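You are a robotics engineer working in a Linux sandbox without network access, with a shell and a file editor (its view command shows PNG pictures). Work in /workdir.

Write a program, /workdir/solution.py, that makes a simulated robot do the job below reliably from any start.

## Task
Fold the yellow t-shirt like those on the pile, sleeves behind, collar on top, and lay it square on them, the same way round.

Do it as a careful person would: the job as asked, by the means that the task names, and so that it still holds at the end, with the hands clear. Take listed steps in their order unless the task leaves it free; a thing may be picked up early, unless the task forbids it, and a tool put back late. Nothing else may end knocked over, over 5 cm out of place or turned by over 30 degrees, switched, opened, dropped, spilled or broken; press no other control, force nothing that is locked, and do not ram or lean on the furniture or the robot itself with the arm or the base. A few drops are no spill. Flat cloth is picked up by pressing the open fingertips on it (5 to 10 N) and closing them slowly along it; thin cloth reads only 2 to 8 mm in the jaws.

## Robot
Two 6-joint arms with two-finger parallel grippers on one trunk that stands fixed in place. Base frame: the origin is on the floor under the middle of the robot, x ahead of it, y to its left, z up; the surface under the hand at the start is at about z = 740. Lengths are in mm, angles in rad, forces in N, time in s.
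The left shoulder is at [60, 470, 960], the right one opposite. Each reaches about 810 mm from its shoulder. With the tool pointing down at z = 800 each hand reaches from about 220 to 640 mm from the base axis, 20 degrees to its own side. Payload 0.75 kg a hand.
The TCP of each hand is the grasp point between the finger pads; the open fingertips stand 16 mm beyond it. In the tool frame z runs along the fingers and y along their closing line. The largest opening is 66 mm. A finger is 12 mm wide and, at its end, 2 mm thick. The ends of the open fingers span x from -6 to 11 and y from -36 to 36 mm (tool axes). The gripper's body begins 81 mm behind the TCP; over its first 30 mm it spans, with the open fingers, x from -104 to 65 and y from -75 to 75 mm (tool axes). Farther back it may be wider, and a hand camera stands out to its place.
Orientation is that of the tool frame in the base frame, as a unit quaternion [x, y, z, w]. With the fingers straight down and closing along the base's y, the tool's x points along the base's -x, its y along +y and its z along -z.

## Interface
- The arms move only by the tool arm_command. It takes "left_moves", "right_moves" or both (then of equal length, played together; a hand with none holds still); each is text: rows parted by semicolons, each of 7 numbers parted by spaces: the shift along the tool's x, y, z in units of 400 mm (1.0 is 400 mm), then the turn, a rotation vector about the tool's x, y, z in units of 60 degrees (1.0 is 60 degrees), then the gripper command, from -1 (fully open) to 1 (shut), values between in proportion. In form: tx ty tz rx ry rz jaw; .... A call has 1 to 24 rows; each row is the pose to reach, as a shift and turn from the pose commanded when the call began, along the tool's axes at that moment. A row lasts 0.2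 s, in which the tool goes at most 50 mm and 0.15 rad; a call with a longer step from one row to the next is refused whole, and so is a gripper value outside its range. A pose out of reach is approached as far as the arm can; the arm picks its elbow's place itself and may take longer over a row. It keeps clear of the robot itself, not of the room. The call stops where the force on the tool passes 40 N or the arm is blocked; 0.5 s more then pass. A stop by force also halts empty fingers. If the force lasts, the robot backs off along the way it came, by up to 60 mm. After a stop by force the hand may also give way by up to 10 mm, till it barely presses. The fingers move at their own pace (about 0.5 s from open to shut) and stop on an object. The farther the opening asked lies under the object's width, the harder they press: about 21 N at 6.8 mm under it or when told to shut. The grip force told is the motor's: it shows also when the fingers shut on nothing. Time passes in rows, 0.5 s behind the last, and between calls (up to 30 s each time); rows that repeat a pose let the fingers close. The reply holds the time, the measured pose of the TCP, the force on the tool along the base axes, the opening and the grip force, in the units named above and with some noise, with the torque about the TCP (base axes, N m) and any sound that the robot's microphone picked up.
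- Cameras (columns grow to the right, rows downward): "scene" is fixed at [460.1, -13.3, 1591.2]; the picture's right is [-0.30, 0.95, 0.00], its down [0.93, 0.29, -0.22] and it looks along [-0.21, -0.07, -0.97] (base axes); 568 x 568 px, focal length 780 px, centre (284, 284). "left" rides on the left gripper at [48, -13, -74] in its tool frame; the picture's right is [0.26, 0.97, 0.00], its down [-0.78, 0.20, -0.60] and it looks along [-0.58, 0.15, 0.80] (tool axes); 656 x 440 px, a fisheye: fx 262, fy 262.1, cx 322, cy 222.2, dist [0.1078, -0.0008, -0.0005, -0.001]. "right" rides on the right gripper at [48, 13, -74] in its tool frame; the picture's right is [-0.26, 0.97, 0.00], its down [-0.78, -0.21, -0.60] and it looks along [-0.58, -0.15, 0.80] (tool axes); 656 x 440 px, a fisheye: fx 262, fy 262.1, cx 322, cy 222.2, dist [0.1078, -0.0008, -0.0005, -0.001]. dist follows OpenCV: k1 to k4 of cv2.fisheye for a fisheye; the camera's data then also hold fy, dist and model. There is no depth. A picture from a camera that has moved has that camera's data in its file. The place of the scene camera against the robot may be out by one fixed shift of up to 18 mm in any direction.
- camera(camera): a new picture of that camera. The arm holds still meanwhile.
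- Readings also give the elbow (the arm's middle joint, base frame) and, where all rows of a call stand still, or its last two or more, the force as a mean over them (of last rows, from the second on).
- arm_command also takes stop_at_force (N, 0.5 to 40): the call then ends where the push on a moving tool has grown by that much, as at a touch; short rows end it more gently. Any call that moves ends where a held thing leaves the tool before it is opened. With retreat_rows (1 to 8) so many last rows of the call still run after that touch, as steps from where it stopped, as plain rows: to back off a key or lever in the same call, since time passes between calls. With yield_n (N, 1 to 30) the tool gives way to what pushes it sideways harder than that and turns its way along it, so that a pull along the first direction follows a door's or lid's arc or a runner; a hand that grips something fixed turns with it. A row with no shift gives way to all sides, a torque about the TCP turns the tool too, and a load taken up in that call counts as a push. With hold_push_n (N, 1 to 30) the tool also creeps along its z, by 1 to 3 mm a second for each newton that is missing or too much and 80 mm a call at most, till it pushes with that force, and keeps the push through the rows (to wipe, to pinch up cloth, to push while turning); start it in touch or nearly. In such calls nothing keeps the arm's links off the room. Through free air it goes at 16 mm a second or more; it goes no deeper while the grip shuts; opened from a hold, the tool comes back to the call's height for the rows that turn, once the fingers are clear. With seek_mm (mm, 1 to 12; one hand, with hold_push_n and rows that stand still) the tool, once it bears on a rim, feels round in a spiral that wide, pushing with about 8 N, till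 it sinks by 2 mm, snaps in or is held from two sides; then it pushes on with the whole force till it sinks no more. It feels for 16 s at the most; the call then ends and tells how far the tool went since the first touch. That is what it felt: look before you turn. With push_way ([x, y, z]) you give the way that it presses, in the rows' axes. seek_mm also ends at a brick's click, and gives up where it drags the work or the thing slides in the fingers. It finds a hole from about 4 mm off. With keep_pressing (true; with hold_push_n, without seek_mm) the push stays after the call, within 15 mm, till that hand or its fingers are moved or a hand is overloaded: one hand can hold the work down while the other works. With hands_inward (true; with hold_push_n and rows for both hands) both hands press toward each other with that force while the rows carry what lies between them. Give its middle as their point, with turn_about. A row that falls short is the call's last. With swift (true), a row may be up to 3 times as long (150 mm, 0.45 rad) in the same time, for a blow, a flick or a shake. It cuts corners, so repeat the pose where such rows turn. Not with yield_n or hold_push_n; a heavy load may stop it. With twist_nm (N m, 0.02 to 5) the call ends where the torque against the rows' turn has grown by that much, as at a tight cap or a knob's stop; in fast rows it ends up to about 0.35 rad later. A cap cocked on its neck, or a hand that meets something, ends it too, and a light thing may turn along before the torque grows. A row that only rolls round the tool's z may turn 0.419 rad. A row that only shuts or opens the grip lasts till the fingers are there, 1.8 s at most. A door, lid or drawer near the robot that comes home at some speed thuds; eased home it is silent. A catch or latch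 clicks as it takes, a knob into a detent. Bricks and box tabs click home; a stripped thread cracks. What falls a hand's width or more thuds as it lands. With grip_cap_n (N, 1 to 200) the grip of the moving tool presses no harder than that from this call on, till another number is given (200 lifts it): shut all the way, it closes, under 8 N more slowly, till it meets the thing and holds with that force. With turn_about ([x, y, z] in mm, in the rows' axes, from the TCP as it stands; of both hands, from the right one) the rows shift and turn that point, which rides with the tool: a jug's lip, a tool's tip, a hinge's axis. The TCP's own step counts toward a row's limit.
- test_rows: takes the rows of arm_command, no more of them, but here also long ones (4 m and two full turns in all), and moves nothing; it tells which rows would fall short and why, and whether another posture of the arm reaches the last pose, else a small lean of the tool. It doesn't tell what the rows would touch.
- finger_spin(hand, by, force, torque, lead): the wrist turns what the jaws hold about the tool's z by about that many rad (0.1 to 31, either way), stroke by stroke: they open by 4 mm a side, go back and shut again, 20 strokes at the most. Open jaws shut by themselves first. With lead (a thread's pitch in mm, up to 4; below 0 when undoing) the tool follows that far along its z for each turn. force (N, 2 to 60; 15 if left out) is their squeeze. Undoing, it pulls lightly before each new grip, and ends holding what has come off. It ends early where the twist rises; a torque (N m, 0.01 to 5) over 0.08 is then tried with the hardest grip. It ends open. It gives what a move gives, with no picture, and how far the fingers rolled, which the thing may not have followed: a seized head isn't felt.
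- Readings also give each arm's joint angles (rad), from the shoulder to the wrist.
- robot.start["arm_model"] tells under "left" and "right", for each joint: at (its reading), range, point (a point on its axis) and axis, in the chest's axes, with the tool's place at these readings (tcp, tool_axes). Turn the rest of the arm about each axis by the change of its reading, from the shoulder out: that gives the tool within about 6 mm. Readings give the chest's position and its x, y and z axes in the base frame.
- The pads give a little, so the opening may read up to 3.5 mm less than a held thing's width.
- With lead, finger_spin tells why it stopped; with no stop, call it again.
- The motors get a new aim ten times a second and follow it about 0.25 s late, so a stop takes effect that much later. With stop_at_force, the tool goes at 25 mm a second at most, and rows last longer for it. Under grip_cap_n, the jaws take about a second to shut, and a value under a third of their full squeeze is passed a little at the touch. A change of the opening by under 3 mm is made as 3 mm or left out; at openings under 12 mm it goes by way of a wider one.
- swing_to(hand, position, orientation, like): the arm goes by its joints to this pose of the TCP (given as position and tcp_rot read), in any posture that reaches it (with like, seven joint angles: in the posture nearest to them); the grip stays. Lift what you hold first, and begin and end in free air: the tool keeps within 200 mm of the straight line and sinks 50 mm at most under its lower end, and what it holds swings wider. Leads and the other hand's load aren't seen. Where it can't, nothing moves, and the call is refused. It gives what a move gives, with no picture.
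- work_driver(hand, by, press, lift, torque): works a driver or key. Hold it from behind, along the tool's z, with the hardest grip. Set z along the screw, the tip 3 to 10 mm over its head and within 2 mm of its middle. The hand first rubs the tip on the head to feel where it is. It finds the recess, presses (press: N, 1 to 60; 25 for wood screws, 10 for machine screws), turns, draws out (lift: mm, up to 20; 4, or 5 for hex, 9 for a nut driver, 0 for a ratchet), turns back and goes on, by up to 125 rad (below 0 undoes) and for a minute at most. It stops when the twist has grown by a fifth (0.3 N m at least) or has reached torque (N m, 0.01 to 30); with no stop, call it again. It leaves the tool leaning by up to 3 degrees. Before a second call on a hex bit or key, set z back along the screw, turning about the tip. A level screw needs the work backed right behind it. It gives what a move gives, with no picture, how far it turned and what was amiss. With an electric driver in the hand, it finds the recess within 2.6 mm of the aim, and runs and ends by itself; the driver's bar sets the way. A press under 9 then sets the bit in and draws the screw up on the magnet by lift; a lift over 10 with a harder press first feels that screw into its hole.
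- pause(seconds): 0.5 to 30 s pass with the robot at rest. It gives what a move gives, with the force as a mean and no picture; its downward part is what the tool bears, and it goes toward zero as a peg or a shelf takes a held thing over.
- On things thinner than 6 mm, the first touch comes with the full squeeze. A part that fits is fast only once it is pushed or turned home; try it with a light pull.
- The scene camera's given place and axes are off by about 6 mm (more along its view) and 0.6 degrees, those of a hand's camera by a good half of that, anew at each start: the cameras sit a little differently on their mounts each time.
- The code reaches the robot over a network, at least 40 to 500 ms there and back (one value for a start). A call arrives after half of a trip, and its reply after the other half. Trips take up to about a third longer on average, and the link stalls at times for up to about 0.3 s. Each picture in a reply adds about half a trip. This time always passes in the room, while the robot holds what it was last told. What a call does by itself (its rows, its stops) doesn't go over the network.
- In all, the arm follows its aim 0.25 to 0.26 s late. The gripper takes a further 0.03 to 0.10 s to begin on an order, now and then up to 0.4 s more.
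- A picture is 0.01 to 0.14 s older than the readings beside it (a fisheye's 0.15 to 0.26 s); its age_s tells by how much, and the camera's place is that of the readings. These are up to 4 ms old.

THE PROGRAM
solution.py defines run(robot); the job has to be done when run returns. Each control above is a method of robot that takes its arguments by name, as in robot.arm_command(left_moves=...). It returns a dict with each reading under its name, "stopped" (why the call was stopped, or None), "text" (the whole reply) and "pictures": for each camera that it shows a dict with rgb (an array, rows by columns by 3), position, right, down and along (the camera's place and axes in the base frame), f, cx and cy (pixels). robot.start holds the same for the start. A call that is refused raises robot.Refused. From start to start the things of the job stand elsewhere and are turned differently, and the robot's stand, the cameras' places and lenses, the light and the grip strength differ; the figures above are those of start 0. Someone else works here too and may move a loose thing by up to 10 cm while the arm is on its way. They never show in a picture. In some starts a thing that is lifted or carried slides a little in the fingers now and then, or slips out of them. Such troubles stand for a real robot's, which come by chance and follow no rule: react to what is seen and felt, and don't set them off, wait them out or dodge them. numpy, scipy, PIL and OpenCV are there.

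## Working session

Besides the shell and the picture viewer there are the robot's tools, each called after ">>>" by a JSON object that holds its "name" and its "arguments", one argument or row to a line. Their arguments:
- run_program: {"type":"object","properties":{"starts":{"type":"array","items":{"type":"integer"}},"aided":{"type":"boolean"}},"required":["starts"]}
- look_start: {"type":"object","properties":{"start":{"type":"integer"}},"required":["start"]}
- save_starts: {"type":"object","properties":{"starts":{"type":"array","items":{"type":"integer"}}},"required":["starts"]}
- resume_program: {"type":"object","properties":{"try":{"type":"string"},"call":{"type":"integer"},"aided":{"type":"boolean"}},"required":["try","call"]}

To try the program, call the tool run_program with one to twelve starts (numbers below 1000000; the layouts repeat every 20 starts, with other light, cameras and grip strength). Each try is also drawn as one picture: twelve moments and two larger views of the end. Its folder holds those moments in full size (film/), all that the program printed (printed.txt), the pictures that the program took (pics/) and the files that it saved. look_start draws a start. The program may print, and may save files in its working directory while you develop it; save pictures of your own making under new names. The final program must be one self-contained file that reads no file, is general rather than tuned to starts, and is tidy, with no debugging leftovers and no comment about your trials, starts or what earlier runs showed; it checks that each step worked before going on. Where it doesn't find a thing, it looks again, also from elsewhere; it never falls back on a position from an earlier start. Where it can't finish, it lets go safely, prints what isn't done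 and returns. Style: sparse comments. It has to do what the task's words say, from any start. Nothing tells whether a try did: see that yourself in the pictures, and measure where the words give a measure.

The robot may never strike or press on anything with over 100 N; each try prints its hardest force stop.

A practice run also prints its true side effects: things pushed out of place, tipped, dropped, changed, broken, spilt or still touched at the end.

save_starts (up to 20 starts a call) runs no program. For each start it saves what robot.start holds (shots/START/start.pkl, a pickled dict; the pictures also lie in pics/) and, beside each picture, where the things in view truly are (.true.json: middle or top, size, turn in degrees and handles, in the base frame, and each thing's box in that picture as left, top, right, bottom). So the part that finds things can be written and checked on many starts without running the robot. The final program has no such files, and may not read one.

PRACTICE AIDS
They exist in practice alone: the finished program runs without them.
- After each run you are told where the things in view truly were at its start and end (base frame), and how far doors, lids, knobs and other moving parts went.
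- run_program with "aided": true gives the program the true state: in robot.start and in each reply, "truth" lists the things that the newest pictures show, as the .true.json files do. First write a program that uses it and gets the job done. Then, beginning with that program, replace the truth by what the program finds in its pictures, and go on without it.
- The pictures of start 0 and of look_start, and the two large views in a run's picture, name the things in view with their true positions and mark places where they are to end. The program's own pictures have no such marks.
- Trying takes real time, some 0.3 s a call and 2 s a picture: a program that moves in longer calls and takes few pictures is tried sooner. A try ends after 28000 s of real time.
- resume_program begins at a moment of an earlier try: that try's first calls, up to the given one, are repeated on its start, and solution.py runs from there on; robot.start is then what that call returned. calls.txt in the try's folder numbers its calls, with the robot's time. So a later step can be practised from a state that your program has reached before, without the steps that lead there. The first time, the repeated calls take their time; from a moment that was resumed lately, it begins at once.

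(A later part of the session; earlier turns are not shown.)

View /workdir/v/m.png

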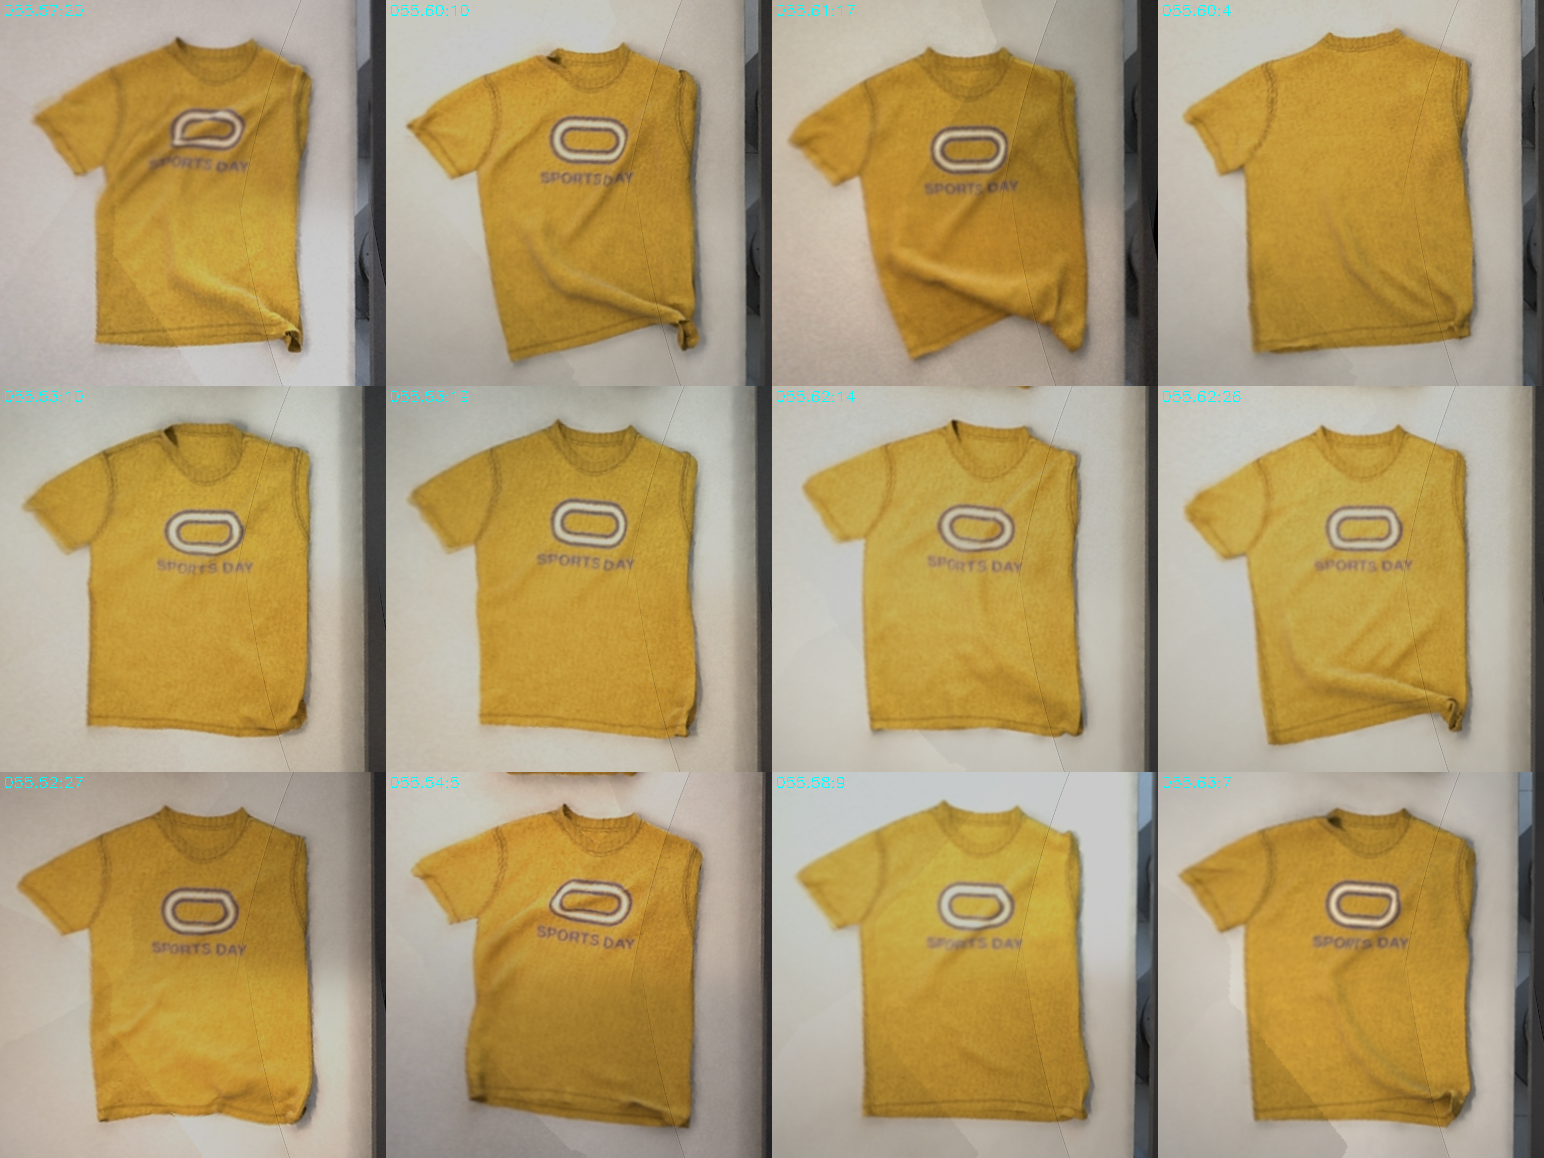

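```bash
cd /workdir && ls && wc -l src/*.py && cat src/a_base.py src/b_cam.py
```

```text
build.py
cal2.py
cmp.py
dev.py
dry.py
dry2.py
dry3.py
dry4.py
ends.py
err.py
exp
fin.py
h2.py
h3.py
hang.py
hstat.py
mkres.py
mock.py
mock6.py
mockr.py
mont.py
old
pics
prep.py
pstat.py
recs.py
runs
shots
show.py
solution.py
src
stages.py
start0
t1.py
t10.py
t11.py
t12.py
t13.py
t14.py
t15.py
t2.py
t3.py
t4.py
t5.py
t6.py
t7.py
t8.py
t9.py
tools.py
v
  117 src/a_base.py
  144 src/b_cam.py
  144 src/c_arms.py
  124 src/d_map.py
  127 src/e_shape.py
  173 src/f_hands.py
  164 src/g_pile.py
  352 src/h_job.py
 1345 total
"""Open a crumpled t-shirt, fold it and lay it on the pile."""
import cv2
import numpy as np
from scipy import ndimage, optimize
from scipy.spatial.transform import Rotation as Rot

HANDS = ('left', 'right')
SIDE = {'left': 1.0, 'right': -1.0}
OTHER = {'left': 'right', 'right': 'left'}
OPEN, SHUT = -1.0, 1.0
TABLE = 740.0
TIP = 16.0
UP = np.array([0.0, 0.0, 1.0])


def vec(*a):
    return np.array(a, float)


def norm(v):
    return np.linalg.norm(v, axis=-1)


def unit(v):
    return np.asarray(v, float) / (norm(v) + 1e-12)


def polar(degrees):
    return np.stack([np.cos(np.radians(degrees)), np.sin(np.radians(degrees))], -1)


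def frame(degrees):
    return np.array([polar(degrees), polar(degrees + 90)])


def bearing(v):
    return np.degrees(np.arctan2(v[1], v[0]))


def wrap(degrees, period=360.0):
    return (degrees + period / 2) % period - period / 2


def at(xy, z):
    return vec(xy[0], xy[1], z)


def over(value, limit):
    return np.maximum(value - limit, 0.0)


class Pose:
    """A place on the table and a bearing, or an array of them."""

    def __init__(self, middle, angle):
        self.middle, self.angle = middle, angle

    def place(self, ahead, aside):
        return self.middle + np.asarray(ahead)[..., None] * polar(self.angle) + np.asarray(aside)[..., None] * polar(self.angle + 90)

    def own(self, pts):
        return (pts - self.middle) @ frame(self.angle).T


# ---------------------------------------------------------------- the arms' geometry

def aim(yaw=0.0, tilt=0.0, spin=0.0):
    """Fingers down, leaned by tilt toward the bearing yaw, then spun about themselves (degrees)."""
    return Rot.from_euler('ZYZ', [yaw, 180.0 - tilt, -spin], degrees=True)


def shoulder(h):
    return vec(60.0, 470.0 * SIDE[h], 960.0)


def heading(h, p):
    return bearing(np.asarray(p)[:2] - shoulder(h)[:2])


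def arm_angles(w):
    """Angles of upper arm and forearm from the vertical, for a wrist at w from the shoulder."""
    d = norm(w)
    upper = np.arctan2(norm(w[..., :2]), w[..., 2]) - np.arccos(np.clip((d * d + 3575.0) / (611.8 * d), -1, 1))
    return upper, upper + np.arccos(np.clip((d * d - 183575.0) / 183540.0, -1, 1))


def reaches(h, p, z, dare=0.0):
    """Whether the arm gets its TCP to p with the fingers along z (one direction or many), its wrist bent down."""
    w = p - 200.0 * z - shoulder(h)
    upper, fore = arm_angles(w)
    out = (w[..., :2] * z[..., :2]).sum(-1) / norm(w[..., :2])
    along, below = out * np.sin(fore) + z[..., 2] * np.cos(fore), out * np.cos(fore) - z[..., 2] * np.sin(fore)
    return (norm(w) > 130.0) & (norm(w) < 590.0 + 5 * dare) & (upper < 1.38 + 0.03 * dare) & (along > -0.5) & (below > 0.24 - 0.06 * dare)


def leaned(h, p, r, dare=0.0):
    """The reachable pose nearest (p, r): the fingers lean as little as will do, then the hand draws in."""
    out = at(polar(heading(h, p)), 0.0)
    turns = Rot.from_rotvec(np.radians(sorted(np.arange(-50.0, 130.0, 0.5), key=abs))[:, None] * np.cross(out, UP))
    fingers = turns.apply(r.as_matrix()[:, 2])
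    for back in np.arange(0.0, 400.0, 2.0):
        ok = reaches(h, p - back * out, fingers, dare)
        if ok.any():
            return p - back * out, turns[int(np.argmax(ok))] * r
    return p, r


def jacobian(h, p, r):
    """Shift of the TCP and turn of the tool (6 x 6) for a radian of each joint."""
    z, s = r.as_matrix()[:, 2], shoulder(h)
    wrist = p - 200.0 * z
    upper, fore = arm_angles(wrist - s)
    out = at(polar(heading(h, wrist)), 0.0)
    elbow = s + 305.9 * (np.sin(upper) * out + np.cos(upper) * UP)
    side, forearm = np.cross(UP, out), np.sin(fore) * out + np.cos(fore) * UP
    axes = np.array([UP, side, side, forearm, unit(np.cross(forearm, z)), z])
    return np.hstack([np.cross(axes, p - np.array([s, s, elbow, wrist, wrist, wrist])), axes]).T


# ---------------------------------------------------------------- cameras

class View:
    """A hand camera's picture with its pose; pixels to rays and back."""

    def __init__(self, pic, hand, tool):
        self.rgb, self.hand = np.ascontiguousarray(pic['rgb']), hand
        self.read_at = np.array(pic['position'], float)
        self.read_axes = Rot.from_matrix(np.array([pic['right'], pic['down'], pic['along']], float).T).as_matrix()
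        self.at, self.axes = self.read_at, self.read_axes
        self.f, self.c, self.dist = vec(pic['f'], pic['fy']), vec(pic['cx'], pic['cy']), pic['dist']
        self.tcp, self.jacobian = tool[0], jacobian(hand, *tool)
        self.cloth = yellow(self.rgb)
        self.clear = clear_of_fingers(self)
        red = cv2.GaussianBlur(self.rgb[..., 0], (0, 0), 1.0)
        dark = ndimage.binary_opening((red < 0.3 * np.percentile(red[self.clear], 85)) & ~self.cloth, iterations=2)
        self.shown = np.uint8(self.clear & ~ndimage.binary_dilation(dark, iterations=3))

    def correct(self, error):
        """error: six joint offsets, then the camera's turn and shift on its mount."""
        shift, turn = np.split(self.jacobian @ error[:6], 2)
        self.at = self.read_at + shift + np.cross(turn, self.read_at - self.tcp) + self.read_axes @ error[9:]
        self.axes = cv2.Rodrigues(turn + self.read_axes @ error[6:9])[0] @ self.read_axes
        return self

    def _bend(self, t):
        return t * np.polyval([*self.dist[::-1], 1.0], t * t)

    def pixel(self, pts):
        v = (np.asarray(pts, float) - self.at) @ self.axes
        r = norm(v[..., :2])[..., None] + 1e-9
        return v[..., :2] / r * self._bend(np.minimum(np.arctan2(r, v[..., 2:]), 1.6)) * self.f + self.c

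    def own_ray(self, px):
        u = (np.asarray(px, float) - self.c) / self.f
        r, grid = norm(u)[..., None] + 1e-9, np.linspace(0, 1.6, 400)
        t = np.interp(r, self._bend(grid), grid)
        return np.concatenate([u / r * np.sin(t), np.cos(t)], -1)

    def on_level(self, px, z):
        d = self.own_ray(px) @ self.axes.T
        return (self.at + d * (z - self.at[2]) / np.minimum(d[..., 2:], -1e-3))[..., :2]


def yellow(rgb):
    """Cloth pixels: far less blue than red and green."""
    c = cv2.GaussianBlur(rgb, (0, 0), 0.7).astype(np.float32)
    return (c[..., 2] < 0.62 * c[..., 1] - 3) & (c[..., 0] > 0.97 * c[..., 1]) & (c[..., 0] > 30)


def clear_of_fingers(view):
    """The part of the picture that the shut fingers and the lens's rim leave free."""
    rows, cols = np.indices(view.rgb.shape[:2])
    across = (cols - view.c[0]) * SIDE[view.hand]
    highest = np.where(across < 0, 150 - 0.2 * across, 150 + 0.5 * across)
    lowest = np.where(across < 0, 185 - 0.4 * across, 175 + 0.75 * across)
    red = cv2.GaussianBlur(view.rgb[..., 0], (0, 0), 1.0)
    dark = (red < 0.33 * np.percentile(red[:150, 150:-150], 85)) & (rows > highest) & ~view.cloth
    hidden = np.maximum.accumulate(ndimage.binary_opening(dark, iterations=2) | (rows > lowest), 0)
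    return ~ndimage.binary_dilation(hidden, iterations=5) & (np.hypot(cols - view.c[0], rows - view.c[1]) < 312)


def sample(img, px):
    return ndimage.map_coordinates(img, np.moveaxis(px[..., ::-1], -1, 0), order=1, mode='nearest')


def table_edges(view):
    """Pixels on the near, far, left and right edge of the table top, by side (0 to 3)."""
    free = view.clear & ~ndimage.binary_dilation(view.cloth, iterations=6)
    lg = np.log(cv2.GaussianBlur(view.rgb.astype(np.float32), (0, 0), 1.1) + 10.0)
    spot = view.on_level(np.dstack(np.indices(free.shape)[::-1])[::4, ::4], TABLE)
    middle = free[::4, ::4] & (np.abs(spot[..., 0] - 500) < 250) & (np.abs(spot[..., 1]) < 400)
    if middle.sum() < 30:
        return {}
    grey = lg @ np.float32([0.75, 0.25, 0.0])
    gx, gy = cv2.Sobel(grey, -1, 1, 0) / 8, cv2.Sobel(grey, -1, 0, 1) / 8
    r, c = np.nonzero((cv2.Canny(np.int16(gx * 4000), np.int16(gy * 4000), 60, 100, L2gradient=True) > 0) & free)
    px, d = np.stack([c, r], 1).astype(float), np.stack([gx[r, c], gy[r, c]], 1)
    d /= norm(d)[:, None]
    a, b, e = (sample(np.exp(grey), px + (k + 0.7) * d) - sample(np.exp(grey), px + (k - 0.7) * d) for k in (-1, 0, 1))
    px += d * np.clip((a - e) / np.minimum(2 * (a - 2 * b + e), -1e-6), -1.5, 1.5)[:, None]
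    tone = np.stack([sample(lg[..., k], px + 4 * d) for k in range(3)], 1) - np.median(lg[::4, ::4][middle], 0)
    keep = (tone.mean(1) > -0.7) & (np.abs(tone[:, 0] - tone[:, 1]) < 0.06) & (np.abs(tone[:, 0] - tone[:, 2]) < 0.13)
    px, d = px[keep], d[keep]
    p = view.on_level(px, TABLE)
    run = view.on_level(px + d[:, ::-1] * (1, -1), TABLE) - p
    run /= norm(run)[:, None] + 1e-9
    inward = view.on_level(px + d, TABLE) - p
    inward -= run * (inward * run).sum(1, keepdims=True)
    found = {}
    for side, (lo, hi) in enumerate([(110, 330), (700, 1100), (280, 850), (-950, -400)]):
        axis, sign = side // 2, (1, -1, -1, 1)[side]
        ok = ((inward[:, axis] * sign > 0) & (np.abs(run[:, axis]) < 0.35) & (p[:, axis] > lo) & (p[:, axis] < hi)
              & (np.abs(p[:, 1 - axis] - (520, 0)[1 - axis]) < (450, 900)[1 - axis]))
        if ok.sum() < 35:
            continue
        rays = view.own_ray(px[ok]) @ view.axes.T
        i, j = np.random.default_rng(0).integers(len(rays), size=(2, 300))
        n = np.cross(rays[i], rays[j])
        n /= norm(n)[:, None] + 1e-9
        hits = (np.abs(n @ rays.T) < 0.004) & ((np.abs(n[:, 1 - axis]) < 0.15) & (i != j))[:, None]
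        best = hits[np.argmax(hits.sum(1))]
        if best.sum() >= 35:
            found[side] = px[ok][best]
    return found


def calibrate(views):
    """Fit both arms' errors so that the table's edges are the same straight lines in all views.

    Returns the errors by hand and the places of the near, far, left and right edge.
    """
    lines = []
    for v in views:
        for side, px in table_edges(v).items():
            px = px[np.argsort(px[:, np.argmax(px.std(0))])]
            rays = v.own_ray(px)
            n = np.linalg.svd(rays, full_matrices=False)[2][2]
            rays = rays[[len(px) // 8, -len(px) // 8]]
            lines.append((v, side, rays - np.outer(rays @ n, n), np.median(v.on_level(px, TABLE)[:, side // 2]), px))
    edges = [np.median([l[3] for l in lines if l[1] == side] or [usual]) for side, usual in enumerate((250, 800, 400, -500))]
    spread = np.tile(np.r_[np.radians([0.7, 0.7, 0.7, 2.0, 2.0, 2.5]), np.full(3, np.radians(0.25)), np.full(3, 2.5)], 2)

    def misses(x):
        error = dict(zip(HANDS, np.split(x[4:] * spread, 2)))
        for v in views:
            v.correct(error[v.hand])
        axes = [at(polar(x[0]), 0.0), at(polar(x[0] + 90), 0.0)]
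        return np.array([rays @ v.axes.T @ unit(np.cross(axes[side // 2] * (edges[side] + 10 * x[side]) + TABLE * UP - v.at, axes[1 - side // 2]))
                         for v, side, rays, *_ in lines if side > 0]).ravel()

    def cost(x, scale):
        m = misses(x) / scale
        return np.r_[np.sign(m) * np.sqrt(np.log1p(m * m)) * 1.5, x[4:], x[0] / 3, x[1:4] / 20]

    x = np.zeros(28)
    for scale in (0.03, 0.008, 0.003, 0.0018):
        x = optimize.least_squares(cost, x, args=(scale,), max_nfev=15).x
    miss = np.abs(misses(x))
    near = [np.median(v.on_level(px, TABLE)[:, 0]) for v, side, _, _, px in lines if side == 0]
    edges = vec(np.median(near or [edges[0]]), *(edges[1:] + 10 * x[1:4]))
    return dict(zip(HANDS, np.split(x[4:] * spread, 2))), edges, miss
```

```bash
cd /workdir && cat src/c_arms.py src/d_map.py
```

```text
# ---------------------------------------------------------------- moving

class Trouble(Exception):
    """A step did not work out."""


class Arms:
    """Moves both hands along true poses, allowing for the calibrated joint offsets."""

    def __init__(self, robot):
        self.robot, self.now = robot, robot.start
        self.error = {h: np.zeros(12) for h in HANDS}
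        self.sent = {h: self.read(h) for h in HANDS}
        self.wish = dict(self.sent)
        self.jaw = {h: OPEN if self.width(h) > 30 else SHUT for h in HANDS}

    def read(self, h):
        return vec(*self.now[h + '_position']), Rot.from_quat(self.now[h + '_tcp_rot'])

    def true(self, h):
        p, r = self.read(h)
        shift, turn = np.split(jacobian(h, p, r) @ self.error[h][:6], 2)
        return p + shift, Rot.from_rotvec(turn) * r

    def tip(self, h):
        p, r = self.true(h)
        return p + r.apply(TIP * UP)

    def width(self, h):
        return self.now[h + '_grip_width']

    def holds(self, h):
        return self.jaw[h] == SHUT and self.width(h) > 0.7

    def lag(self, h):
        return self.sent[h][0] - self.read(h)[0]

    def stay(self, h):
        """After a stop or a swing, the next rows count from where the hand was read."""
        self.sent[h], self.wish[h] = self.read(h), (self.tip(h), self.true(h)[1])

    def order(self, h, tip, r):
        """The pose to command so that the fingertips come to tip, or as near as they can."""
        lean = r
        for _ in range(2):
            p, lean = leaned(h, tip - lean.apply(TIP * UP), r)
        shift, turn = np.split(jacobian(h, p, lean) @ self.error[h][:6], 2)
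        return leaned(h, p - shift, Rot.from_rotvec(-turn) * lean, 1.0)

    def plan(self, ways, step):
        """Rows for ways of equal length; a way's points are (fingertips' place, orientation, jaw), None for unchanged."""
        wish = {h: (self.wish[h][0], self.wish[h][1], self.jaw[h]) for h in ways}
        last = {h: (*self.sent[h], self.jaw[h]) for h in ways}
        rows = []
        for points in zip(*ways.values()):
            to = {h: tuple(old if new is None else new for new, old in zip((*point, None, None, None), wish[h]))
                  for h, point in zip(ways, points)}
            for mid in between(wish, to, step, 0.13):
                mid = {h: (*self.order(h, p, r), jaw) for h, (p, r, jaw) in mid.items()}
                rows += between(last, mid, 49.0, 0.148)
                last = mid
            wish = to
        return rows, wish

    def play(self, rows, **options):
        """Send rows; False if a call was stopped or fell short."""
        for first in range(0, len(rows), 24):
            part, moves = rows[first:first + 24], {}
            for h in part[0]:
                p0, r0 = self.sent[h]
                numbers = [(*r0.inv().apply(p - p0) / 400, *(r0.inv() * r).as_rotvec() * 3 / np.pi, jaw) for p, r, jaw in (row[h] for row in part)]
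                moves[h + '_moves'] = ';'.join(' '.join(f'{n:.5f}' for n in row) for row in numbers)
            self.now = self.robot.arm_command(**moves, **options)
            note_reply(self)  #dev
            if self.now['stopped'] or any('out of reach' in key and value for key, value in self.now.items()):
                for h in part[0]:
                    self.stay(h)
                return False
            for h, (p, r, self.jaw[h]) in part[-1].items():
                self.sent[h] = (p, r)
            note_sent(self)  #dev
        return True

    def go(self, ways, step=45.0, rest=0, **options):
        ways = {h: way if isinstance(way, list) else [way] for h, way in ways.items()}
        rows, wish = self.plan(ways, step)
        if not self.play(rows + rows[-1:] * rest, **options):
            return False
        self.wish.update({h: wish[h][:2] for h in ways})
        return True

    def must(self, ways, step=45.0, rest=0):
        """Like go; where an arm fell short it heads for the way's end once more."""
        if self.go(ways, step, rest):
            return
        ends = {h: [None] * 3 for h in ways}
        for h, way in ways.items():
            for point in way if isinstance(way, list) else [way]:
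                ends[h] = [old if new is None else new for new, old in zip((*point, None, None, None), ends[h])]
        if self.now['stopped'] or not self.go({h: tuple(end) for h, end in ends.items()}, step, rest):
            raise Trouble(self.now['stopped'] or 'an arm did not get to its place')

    def rest(self, h, tip, r):
        """Swing a hand to a place in a posture like the first one, which also unwinds its wrist."""
        p, q = self.order(h, tip, r)
        try:
            self.now = self.robot.swing_to(hand=h, position=p.tolist(), orientation=q.as_quat().tolist(), like=list(self.robot.start[h + '_joint angles']))
        except self.robot.Refused as why:
            log('   SWING REFUSED', why)  #dev
            self.go({h: (tip, r)})
            return
        log('   SWING', self.now['text'][-300:].replace('\n', ' | '))  #dev
        self.stay(h)

    def view(self, h):
        pic = self.robot.camera(camera=h)['pictures'][h]
        return View(pic, h, self.read(h)).correct(self.error[h])


def between(a, b, step, turn):
    """Even steps from the hands' poses a to their poses b."""
    turns = {h: (a[h][1].inv() * b[h][1]).as_rotvec() for h in a}
    n = max(1, int(np.ceil(max(max(norm(b[h][0] - a[h][0]) / step, norm(turns[h]) / turn) for h in a))))
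    return [{h: (a[h][0] + (b[h][0] - a[h][0]) * s, a[h][1] * Rot.from_rotvec(turns[h] * s), b[h][2]) for h in a}
            for s in np.arange(1, n + 1) / n]


def jaw_for(opening):
    return 1.0 - opening / 33.0


def grip_pose(h, tip, facing=None, most=42.0):
    """An orientation for pinching at tip with both fingertips level, facing (square to the closing line) as near as can be."""
    ahead = heading(h, tip)
    off = 0.0 if facing is None else wrap(facing - ahead, 180.0)
    for share in (1.0, 0.8, 0.6, 0.4, 0.2, 0.0):
        for tilt in np.arange(0.0, most + 1, 3.0):
            r = aim(ahead + off * share, tilt)
            z = r.apply(UP)
            if all(reaches(h, tip - TIP * z + dz * UP, z) for dz in (-12.0, 40.0)):
                return r
    return None


# ---------------------------------------------------------------- the table from above

CELL = 3.0
CORNER = vec(120.0, -780.0)
GRID = CORNER + CELL * np.dstack(np.indices((285, 520)))
RING = 24.5


def disc(radius):
    n = int(radius / CELL)
    return (norm(np.dstack(np.indices((2 * n + 1,) * 2)) - n) <= n + 0.3).astype(np.uint8)


def morph(mask, operation, radius):
    return cv2.morphologyEx(mask.astype(np.uint8), operation, disc(radius)) > 0


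def blobs(mask, least=2000.0):
    labels, _ = ndimage.label(mask, np.ones((3, 3)))
    areas = np.bincount(labels[mask], minlength=1) * CELL ** 2
    return [labels == k for k in np.argsort(-areas) if areas[k] > least]


def one_from_above(view, z, hidden=None):
    """What a view shows of the level z: the places that it covers, cloth, and the white stripe of the print's ring.

    hidden: the corners of a thing to leave out.
    """
    shown = view.shown.copy()
    if hidden is not None:
        cv2.fillConvexPoly(shown, cv2.convexHull(np.int32(view.pixel(hidden))), 0)
    px = np.float32(view.pixel(np.dstack([GRID, np.full(GRID.shape[:2], z)])))
    plain, shown, blue = (cv2.remap(np.float32(m), px, None, cv2.INTER_LINEAR) for m in (view.cloth, shown, view.rgb[..., 2]))
    plain, shown = plain > 0.5, shown > 0.5
    blue = np.where(shown, blue, 255) + 10
    thin = (blue > 1.7 * cv2.morphologyEx(blue, cv2.MORPH_OPEN, disc(13.0))) & shown & ~plain & morph(plain, cv2.MORPH_DILATE, 18.0)
    stripe = np.any([plain & False] + blobs(thin, 350.0), 0)
    return shown, ndimage.binary_fill_holes(morph(plain | morph(stripe, cv2.MORPH_DILATE, 7.0), cv2.MORPH_CLOSE, 9.0)), stripe


def from_above(views, z, hidden=None):
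    """Where on the level z there is cloth in every view that shows the place, and where it bears the stripe."""
    shown, cloth, stripe = np.moveaxis([one_from_above(v, z, hidden) for v in views], 1, 0)
    mask = morph(ndimage.binary_fill_holes((shown & cloth).any(0) & ~(shown & ~cloth).any(0)), cv2.MORPH_OPEN, 3.0)
    return mask, mask & (2 * stripe.sum(0) >= np.maximum(shown.sum(0), 1))


def off_ring(ahead, aside):
    return np.hypot(over(np.abs(aside), RING), ahead) - RING


def find_ring(printed, toward):
    """The pose of the print's ring, with the bearing nearest toward, and the share of the ring that shows in place."""
    pts = GRID[printed]
    if len(pts) < 80:
        return None, 0.0

    def misses(x):
        return off_ring(*Pose(x[:2], x[2]).own(pts).T)

    fits = [optimize.least_squares(misses, vec(*pts.mean(0), toward + turn), loss='soft_l1', f_scale=3.0) for turn in (-60, 0, 60)]
    x = min(fits, key=lambda fit: fit.cost).x
    ring, out = Pose(x[:2], toward + wrap(x[2] - toward, 180.0)), polar(np.arange(5.0, 360.0, 10.0))
    line = RING * np.vstack([out + np.sign(out) * (0, 1), [(v, u) for v in (-1, 1) for u in np.linspace(-1, 1, 12)]])
    return ring, (norm(ring.own(pts)[:, None] - line).min(0) < 4.5).mean()


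def rectangle(mask):
    """Middle, bearing of the long side, length and width of the least rectangle round a mask."""
    middle, (a, b), angle = cv2.minAreaRect(np.float32(GRID[mask]))
    return vec(*middle), angle + 90.0 * (a < b), max(a, b), min(a, b)


def extent(mask, p, angle, half=9.0):
    """How far a mask reaches back and forth from p along a bearing."""
    pts = (GRID[mask] - p) @ frame(angle).T
    run = pts[np.abs(pts[:, 1]) < half, 0]
    return (run.min() - CELL / 2, run.max() + CELL / 2) if len(run) else (0.0, 0.0)


def inside(mask, tip, by):
    """A point a little way into the cloth from a tip of it."""
    pts = GRID[mask]
    return tip + by * unit(pts[norm(pts - tip) < 40].mean(0) - tip)


def shading(views, ring, z):
    """How much lighter or darker the plain cloth is than close by, as a function of places (ahead, aside) about the ring."""
    corner = vec(-80.0, -140.0)
    spots = ring.place(*np.moveaxis(corner + 2.0 * np.dstack(np.indices((140, 141))), -1, 0))
    total, weights = 0.0, 1e-9
    for v in views:
        px = np.float32(v.pixel(np.dstack([spots, np.full(spots.shape[:2], z)])))
        grey, cloth = (cv2.remap(np.float32(m), px, None, cv2.INTER_LINEAR) for m in (np.log(v.rgb[..., :2].mean(2) + 5), v.shown & v.cloth))
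        cloth = cv2.erode(np.float32(cloth > 0.99), np.ones((3, 3)))
        weight = cloth * (500 / norm(v.at - at(spots[90, 70], z))) ** 6
        total += weight * (grey - cv2.GaussianBlur(grey * cloth, (0, 0), 9) / (cv2.GaussianBlur(cloth, (0, 0), 9) + 1e-6))
        weights += weight
    shade = ndimage.gaussian_filter(np.clip(total / weights, -0.05, 0.05), 1.0)
    return lambda pts: sample(shade, (pts - corner)[..., ::-1] / 2)


def find_collar(shade):
    """The middle of the collar's top, from the darker U of its ribbing beyond the ring, and the U's contrast."""
    ahead, aside, turn, width = (a.reshape(-1, 1) for a in np.meshgrid(np.arange(66.0, 100, 2), np.arange(-26.0, 27, 2), np.arange(-21.0, 22, 3), (0.85, 1.0)))
    apex, u = Pose(np.stack([ahead, aside], -1), turn), np.linspace(-52.0, 52.0, 21)

    def along_band(out):
        slope = 0.032 * u
        return shade(apex.place(0.016 * u * u - out / np.hypot(1, slope), u * width + out * slope / np.hypot(1, slope))).mean(1)

    contrast = 0.7 * along_band(12.0) + 0.3 * along_band(-13.0) - (along_band(3.0) + along_band(-3.0)) / 2 - 2e-5 * (turn[:, 0] - aside[:, 0] / 2) ** 2
    best = np.argmax(contrast)
    return apex.place(60.0, 0.0)[best, 0], contrast[best]


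def sleeve_on_front(shade):
    """Whether the edge of a sleeve runs from the right shoulder down toward the ring."""
    ahead, slope, u = np.meshgrid(np.arange(40.0, 112, 2), np.arange(0.2, 0.95, 0.1), np.arange(-32.0, 33, 4), indexing='ij')
    lines = shade(np.stack([ahead + slope * u, -85 - u], -1)).mean(2)
    log(f'   edge {np.abs(lines[5:] - lines[:-5]).max():.3f}')  #dev
    return np.abs(lines[5:] - lines[:-5]).max() > 0.045
```

```bash
cd /workdir && cat src/e_shape.py
```

```text
# ---------------------------------------------------------------- the shirt's shape

# Half of the outline in the shirt's own axes: across from the middle, up from the hem.
HALF = np.array([(0, 0), (171, 0), (171, 265), (204, 259), (265, 331), (201, 381), (154, 412), (70, 448), (54, 464), (25, 456), (0, 454)], float)
MIDDLE, PRINT = vec(0.0, 230.0), vec(0.0, 318.0)


def along(polygon, step):
    """Evenly spaced points round a closed polygon."""
    ring = np.vstack([polygon, polygon[:1]])
    run = np.r_[0.0, np.cumsum(norm(np.diff(ring, axis=0)))]
    return np.stack([np.interp(np.arange(0.0, run[-1], step), run, ring[:, k]) for k in (0, 1)], 1)


class Field:
    """Signed distance from a mask's rim, negative inside."""

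    def __init__(self, mask, corner, cell):
        out, inside = ndimage.distance_transform_edt(~mask), ndimage.distance_transform_edt(mask)
        self.d = ndimage.gaussian_filter(np.where(mask, 0.5 - inside, out - 0.5) * cell, 0.7)
        self.corner, self.cell = corner, cell

    def __call__(self, pts):
        cells = (pts.reshape(-1, 2) - self.corner).T / self.cell
        return ndimage.map_coordinates(self.d, cells, order=1, mode='nearest').reshape(pts.shape[:-1])


POLYGON = np.vstack([HALF, HALF[-2:0:-1] * (-1, 1)])
OUTLINE = along(POLYGON, 12.0)
SHIRT = Field(cv2.fillPoly(np.zeros((700, 700), np.uint8), [np.int32((POLYGON[:, ::-1] + (470, 700)) * 4)], 1, shift=3) > 0, vec(-700, -470), 2.0)


def rim(mask, step=10.0):
    contour = max(cv2.findContours(mask.astype(np.uint8), cv2.RETR_EXTERNAL, cv2.CHAIN_APPROX_NONE)[0], key=len)
    return along(CORNER + CELL * contour[:, 0, ::-1], step)


class Lie:
    """The shirt lying flat but for one straight fold.

    The fold runs at the angle slant in the shirt's own axes, offset from its middle. On the table it runs
    through origin at the bearing angle, with all the cloth to its left.
    """

    def __init__(self, slant, offset, angle, *origin):
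        self.numbers = vec(slant, offset, angle, *origin)
        self.own, self.axes, self.offset, self.origin = frame(slant), frame(angle), offset, vec(*origin)

    def depth(self, own):
        """How far own points lie from the fold; negative on the flap."""
        return (own - MIDDLE) @ self.own[1] + self.offset

    def place(self, own):
        return self.origin + np.stack([(own - MIDDLE) @ self.own[0], np.abs(self.depth(own))], -1) @ self.axes

    def layers(self, pts):
        """The own points that lie at these table points: of the main part, and of the flap."""
        u, w = np.moveaxis((pts - self.origin) @ self.axes.T, -1, 0)
        return np.array([MIDDLE + np.stack([u, side * w - self.offset], -1) @ self.own for side in (1, -1)])

    def distance(self, pts):
        return np.maximum(SHIRT(self.layers(pts)).min(0), (self.origin - pts) @ self.axes[1])

    def off_print(self, pts):
        return np.abs(off_ring(*(self.layers(pts) - PRINT).T[::-1])).min(-1)


def fit_lie(mask, printed):
    """The lie that best explains a mask and the print on it, and the share of the area that it leaves unexplained."""
    field, edge, stripe = Field(mask, CORNER, CELL), rim(mask), GRID[printed][::8]
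    strip = np.dstack(np.meshgrid(np.arange(-340.0, 341, 12), np.arange(6.0, 580, 12))).reshape(-1, 2)
    if not LIES:
        for slant in np.arange(0.0, 360.0, 6.0):
            for offset in np.arange(0.0, 12 - ((POLYGON - MIDDLE) @ polar(slant + 90)).min(), 12.0):
                shift = strip[Lie(slant, offset, 0, 0, 0).distance(strip) < 0, 0].mean()
                lie = Lie(slant, offset, 0, -shift, 0)
                LIES.append((slant, offset, shift, lie.distance(strip) < 0, lie.place(PRINT)))
    shapes, prints = (np.float32([lie[k] for lie in LIES]) for k in (3, 4))
    hull = cv2.approxPolyDP(cv2.convexHull(np.float32(edge)), 12.0, True)[:, 0].astype(float)
    sides, centre, guesses = np.roll(hull, -1, 0) - hull, GRID[mask].mean(0), []
    for k in np.argsort(-norm(sides))[:3]:
        axes = frame(bearing(sides[k]))
        origin = centre + (np.percentile((edge - centre) @ axes[1], 4)) * axes[1]
        wrong = np.abs(shapes - np.float32(field(origin + strip @ axes) < 0)).sum(1)
        if len(stripe):
            wrong += over(norm(origin + prints @ axes - stripe.mean(0)), 35)
        guesses += [(wrong[i], vec(*LIES[i][:2], bearing(sides[k]), *(origin - LIES[i][2] * axes[0]))) for i in np.argsort(wrong)[:25]]
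    starts = []
    for _, x in sorted(guesses, key=lambda g: g[0]):
        if len(starts) < 8 and all(abs(wrap(x[0] - s[0])) > 13 or abs(wrap(x[2] - s[2])) > 13 or abs(x[1] - s[1]) > 40 for s in starts):
            starts.append(x)

    def misses(x):
        lie = Lie(*x)
        return np.r_[lie.distance(edge), np.maximum(field(lie.place(OUTLINE)), 0.0), lie.off_print(stripe)]

    fits = [Lie(*optimize.least_squares(misses, x, loss='soft_l1', f_scale=5.0, x_scale=(1, 4, 1, 4, 4), max_nfev=25).x) for x in starts]
    wrong = [((lie.distance(GRID[::2, ::2]) < 0) != mask[::2, ::2]).sum() / mask[::2, ::2].sum() for lie in fits]
    best = np.argmin([share + over(lie.off_print(stripe), 15).sum() / (500 * len(stripe) + 1) for share, lie in zip(wrong, fits)])
    return fits[best], wrong[best]


def locate(lie, field, own, radius=190.0):
    """Where a point of the shirt lies, by the outline near it."""
    side = 1.0 if lie.depth(own) >= 0 else -1.0
    spot, pts = lie.place(own), lie.place(OUTLINE)
    near = (norm(OUTLINE - own) < radius) & (lie.depth(OUTLINE) * side > 10) & (lie.distance(pts) > -4)
    if near.sum() < 6:
        return spot
    arms, weight = pts[near] - spot, 1.2 - norm(OUTLINE[near] - own) / radius

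    def misses(x):
        return np.r_[field(spot + x[:2] + arms @ frame(x[2])) * weight, x * (0.08, 0.08, 0.3)]

    return spot + optimize.least_squares(misses, np.zeros(3), loss='soft_l1', f_scale=3.0, max_nfev=25).x[:2]


def shoulders_bearing(mask, guess):
    """The bearing of the shirt's collar by the outline of its shoulders; guess is the pose of its middle."""
    field, (aside, ahead) = Field(mask, CORNER, CELL), (OUTLINE[(OUTLINE[:, 1] > 380) & (np.abs(OUTLINE[:, 0]) < 145)] - MIDDLE).T
    return optimize.least_squares(lambda x: field(Pose(x[:2], x[2]).place(ahead, aside)), vec(*guess.middle, guess.angle),
                                  loss='soft_l1', f_scale=3.0, x_scale=(3, 3, 1)).x[2]


LIES = []
```

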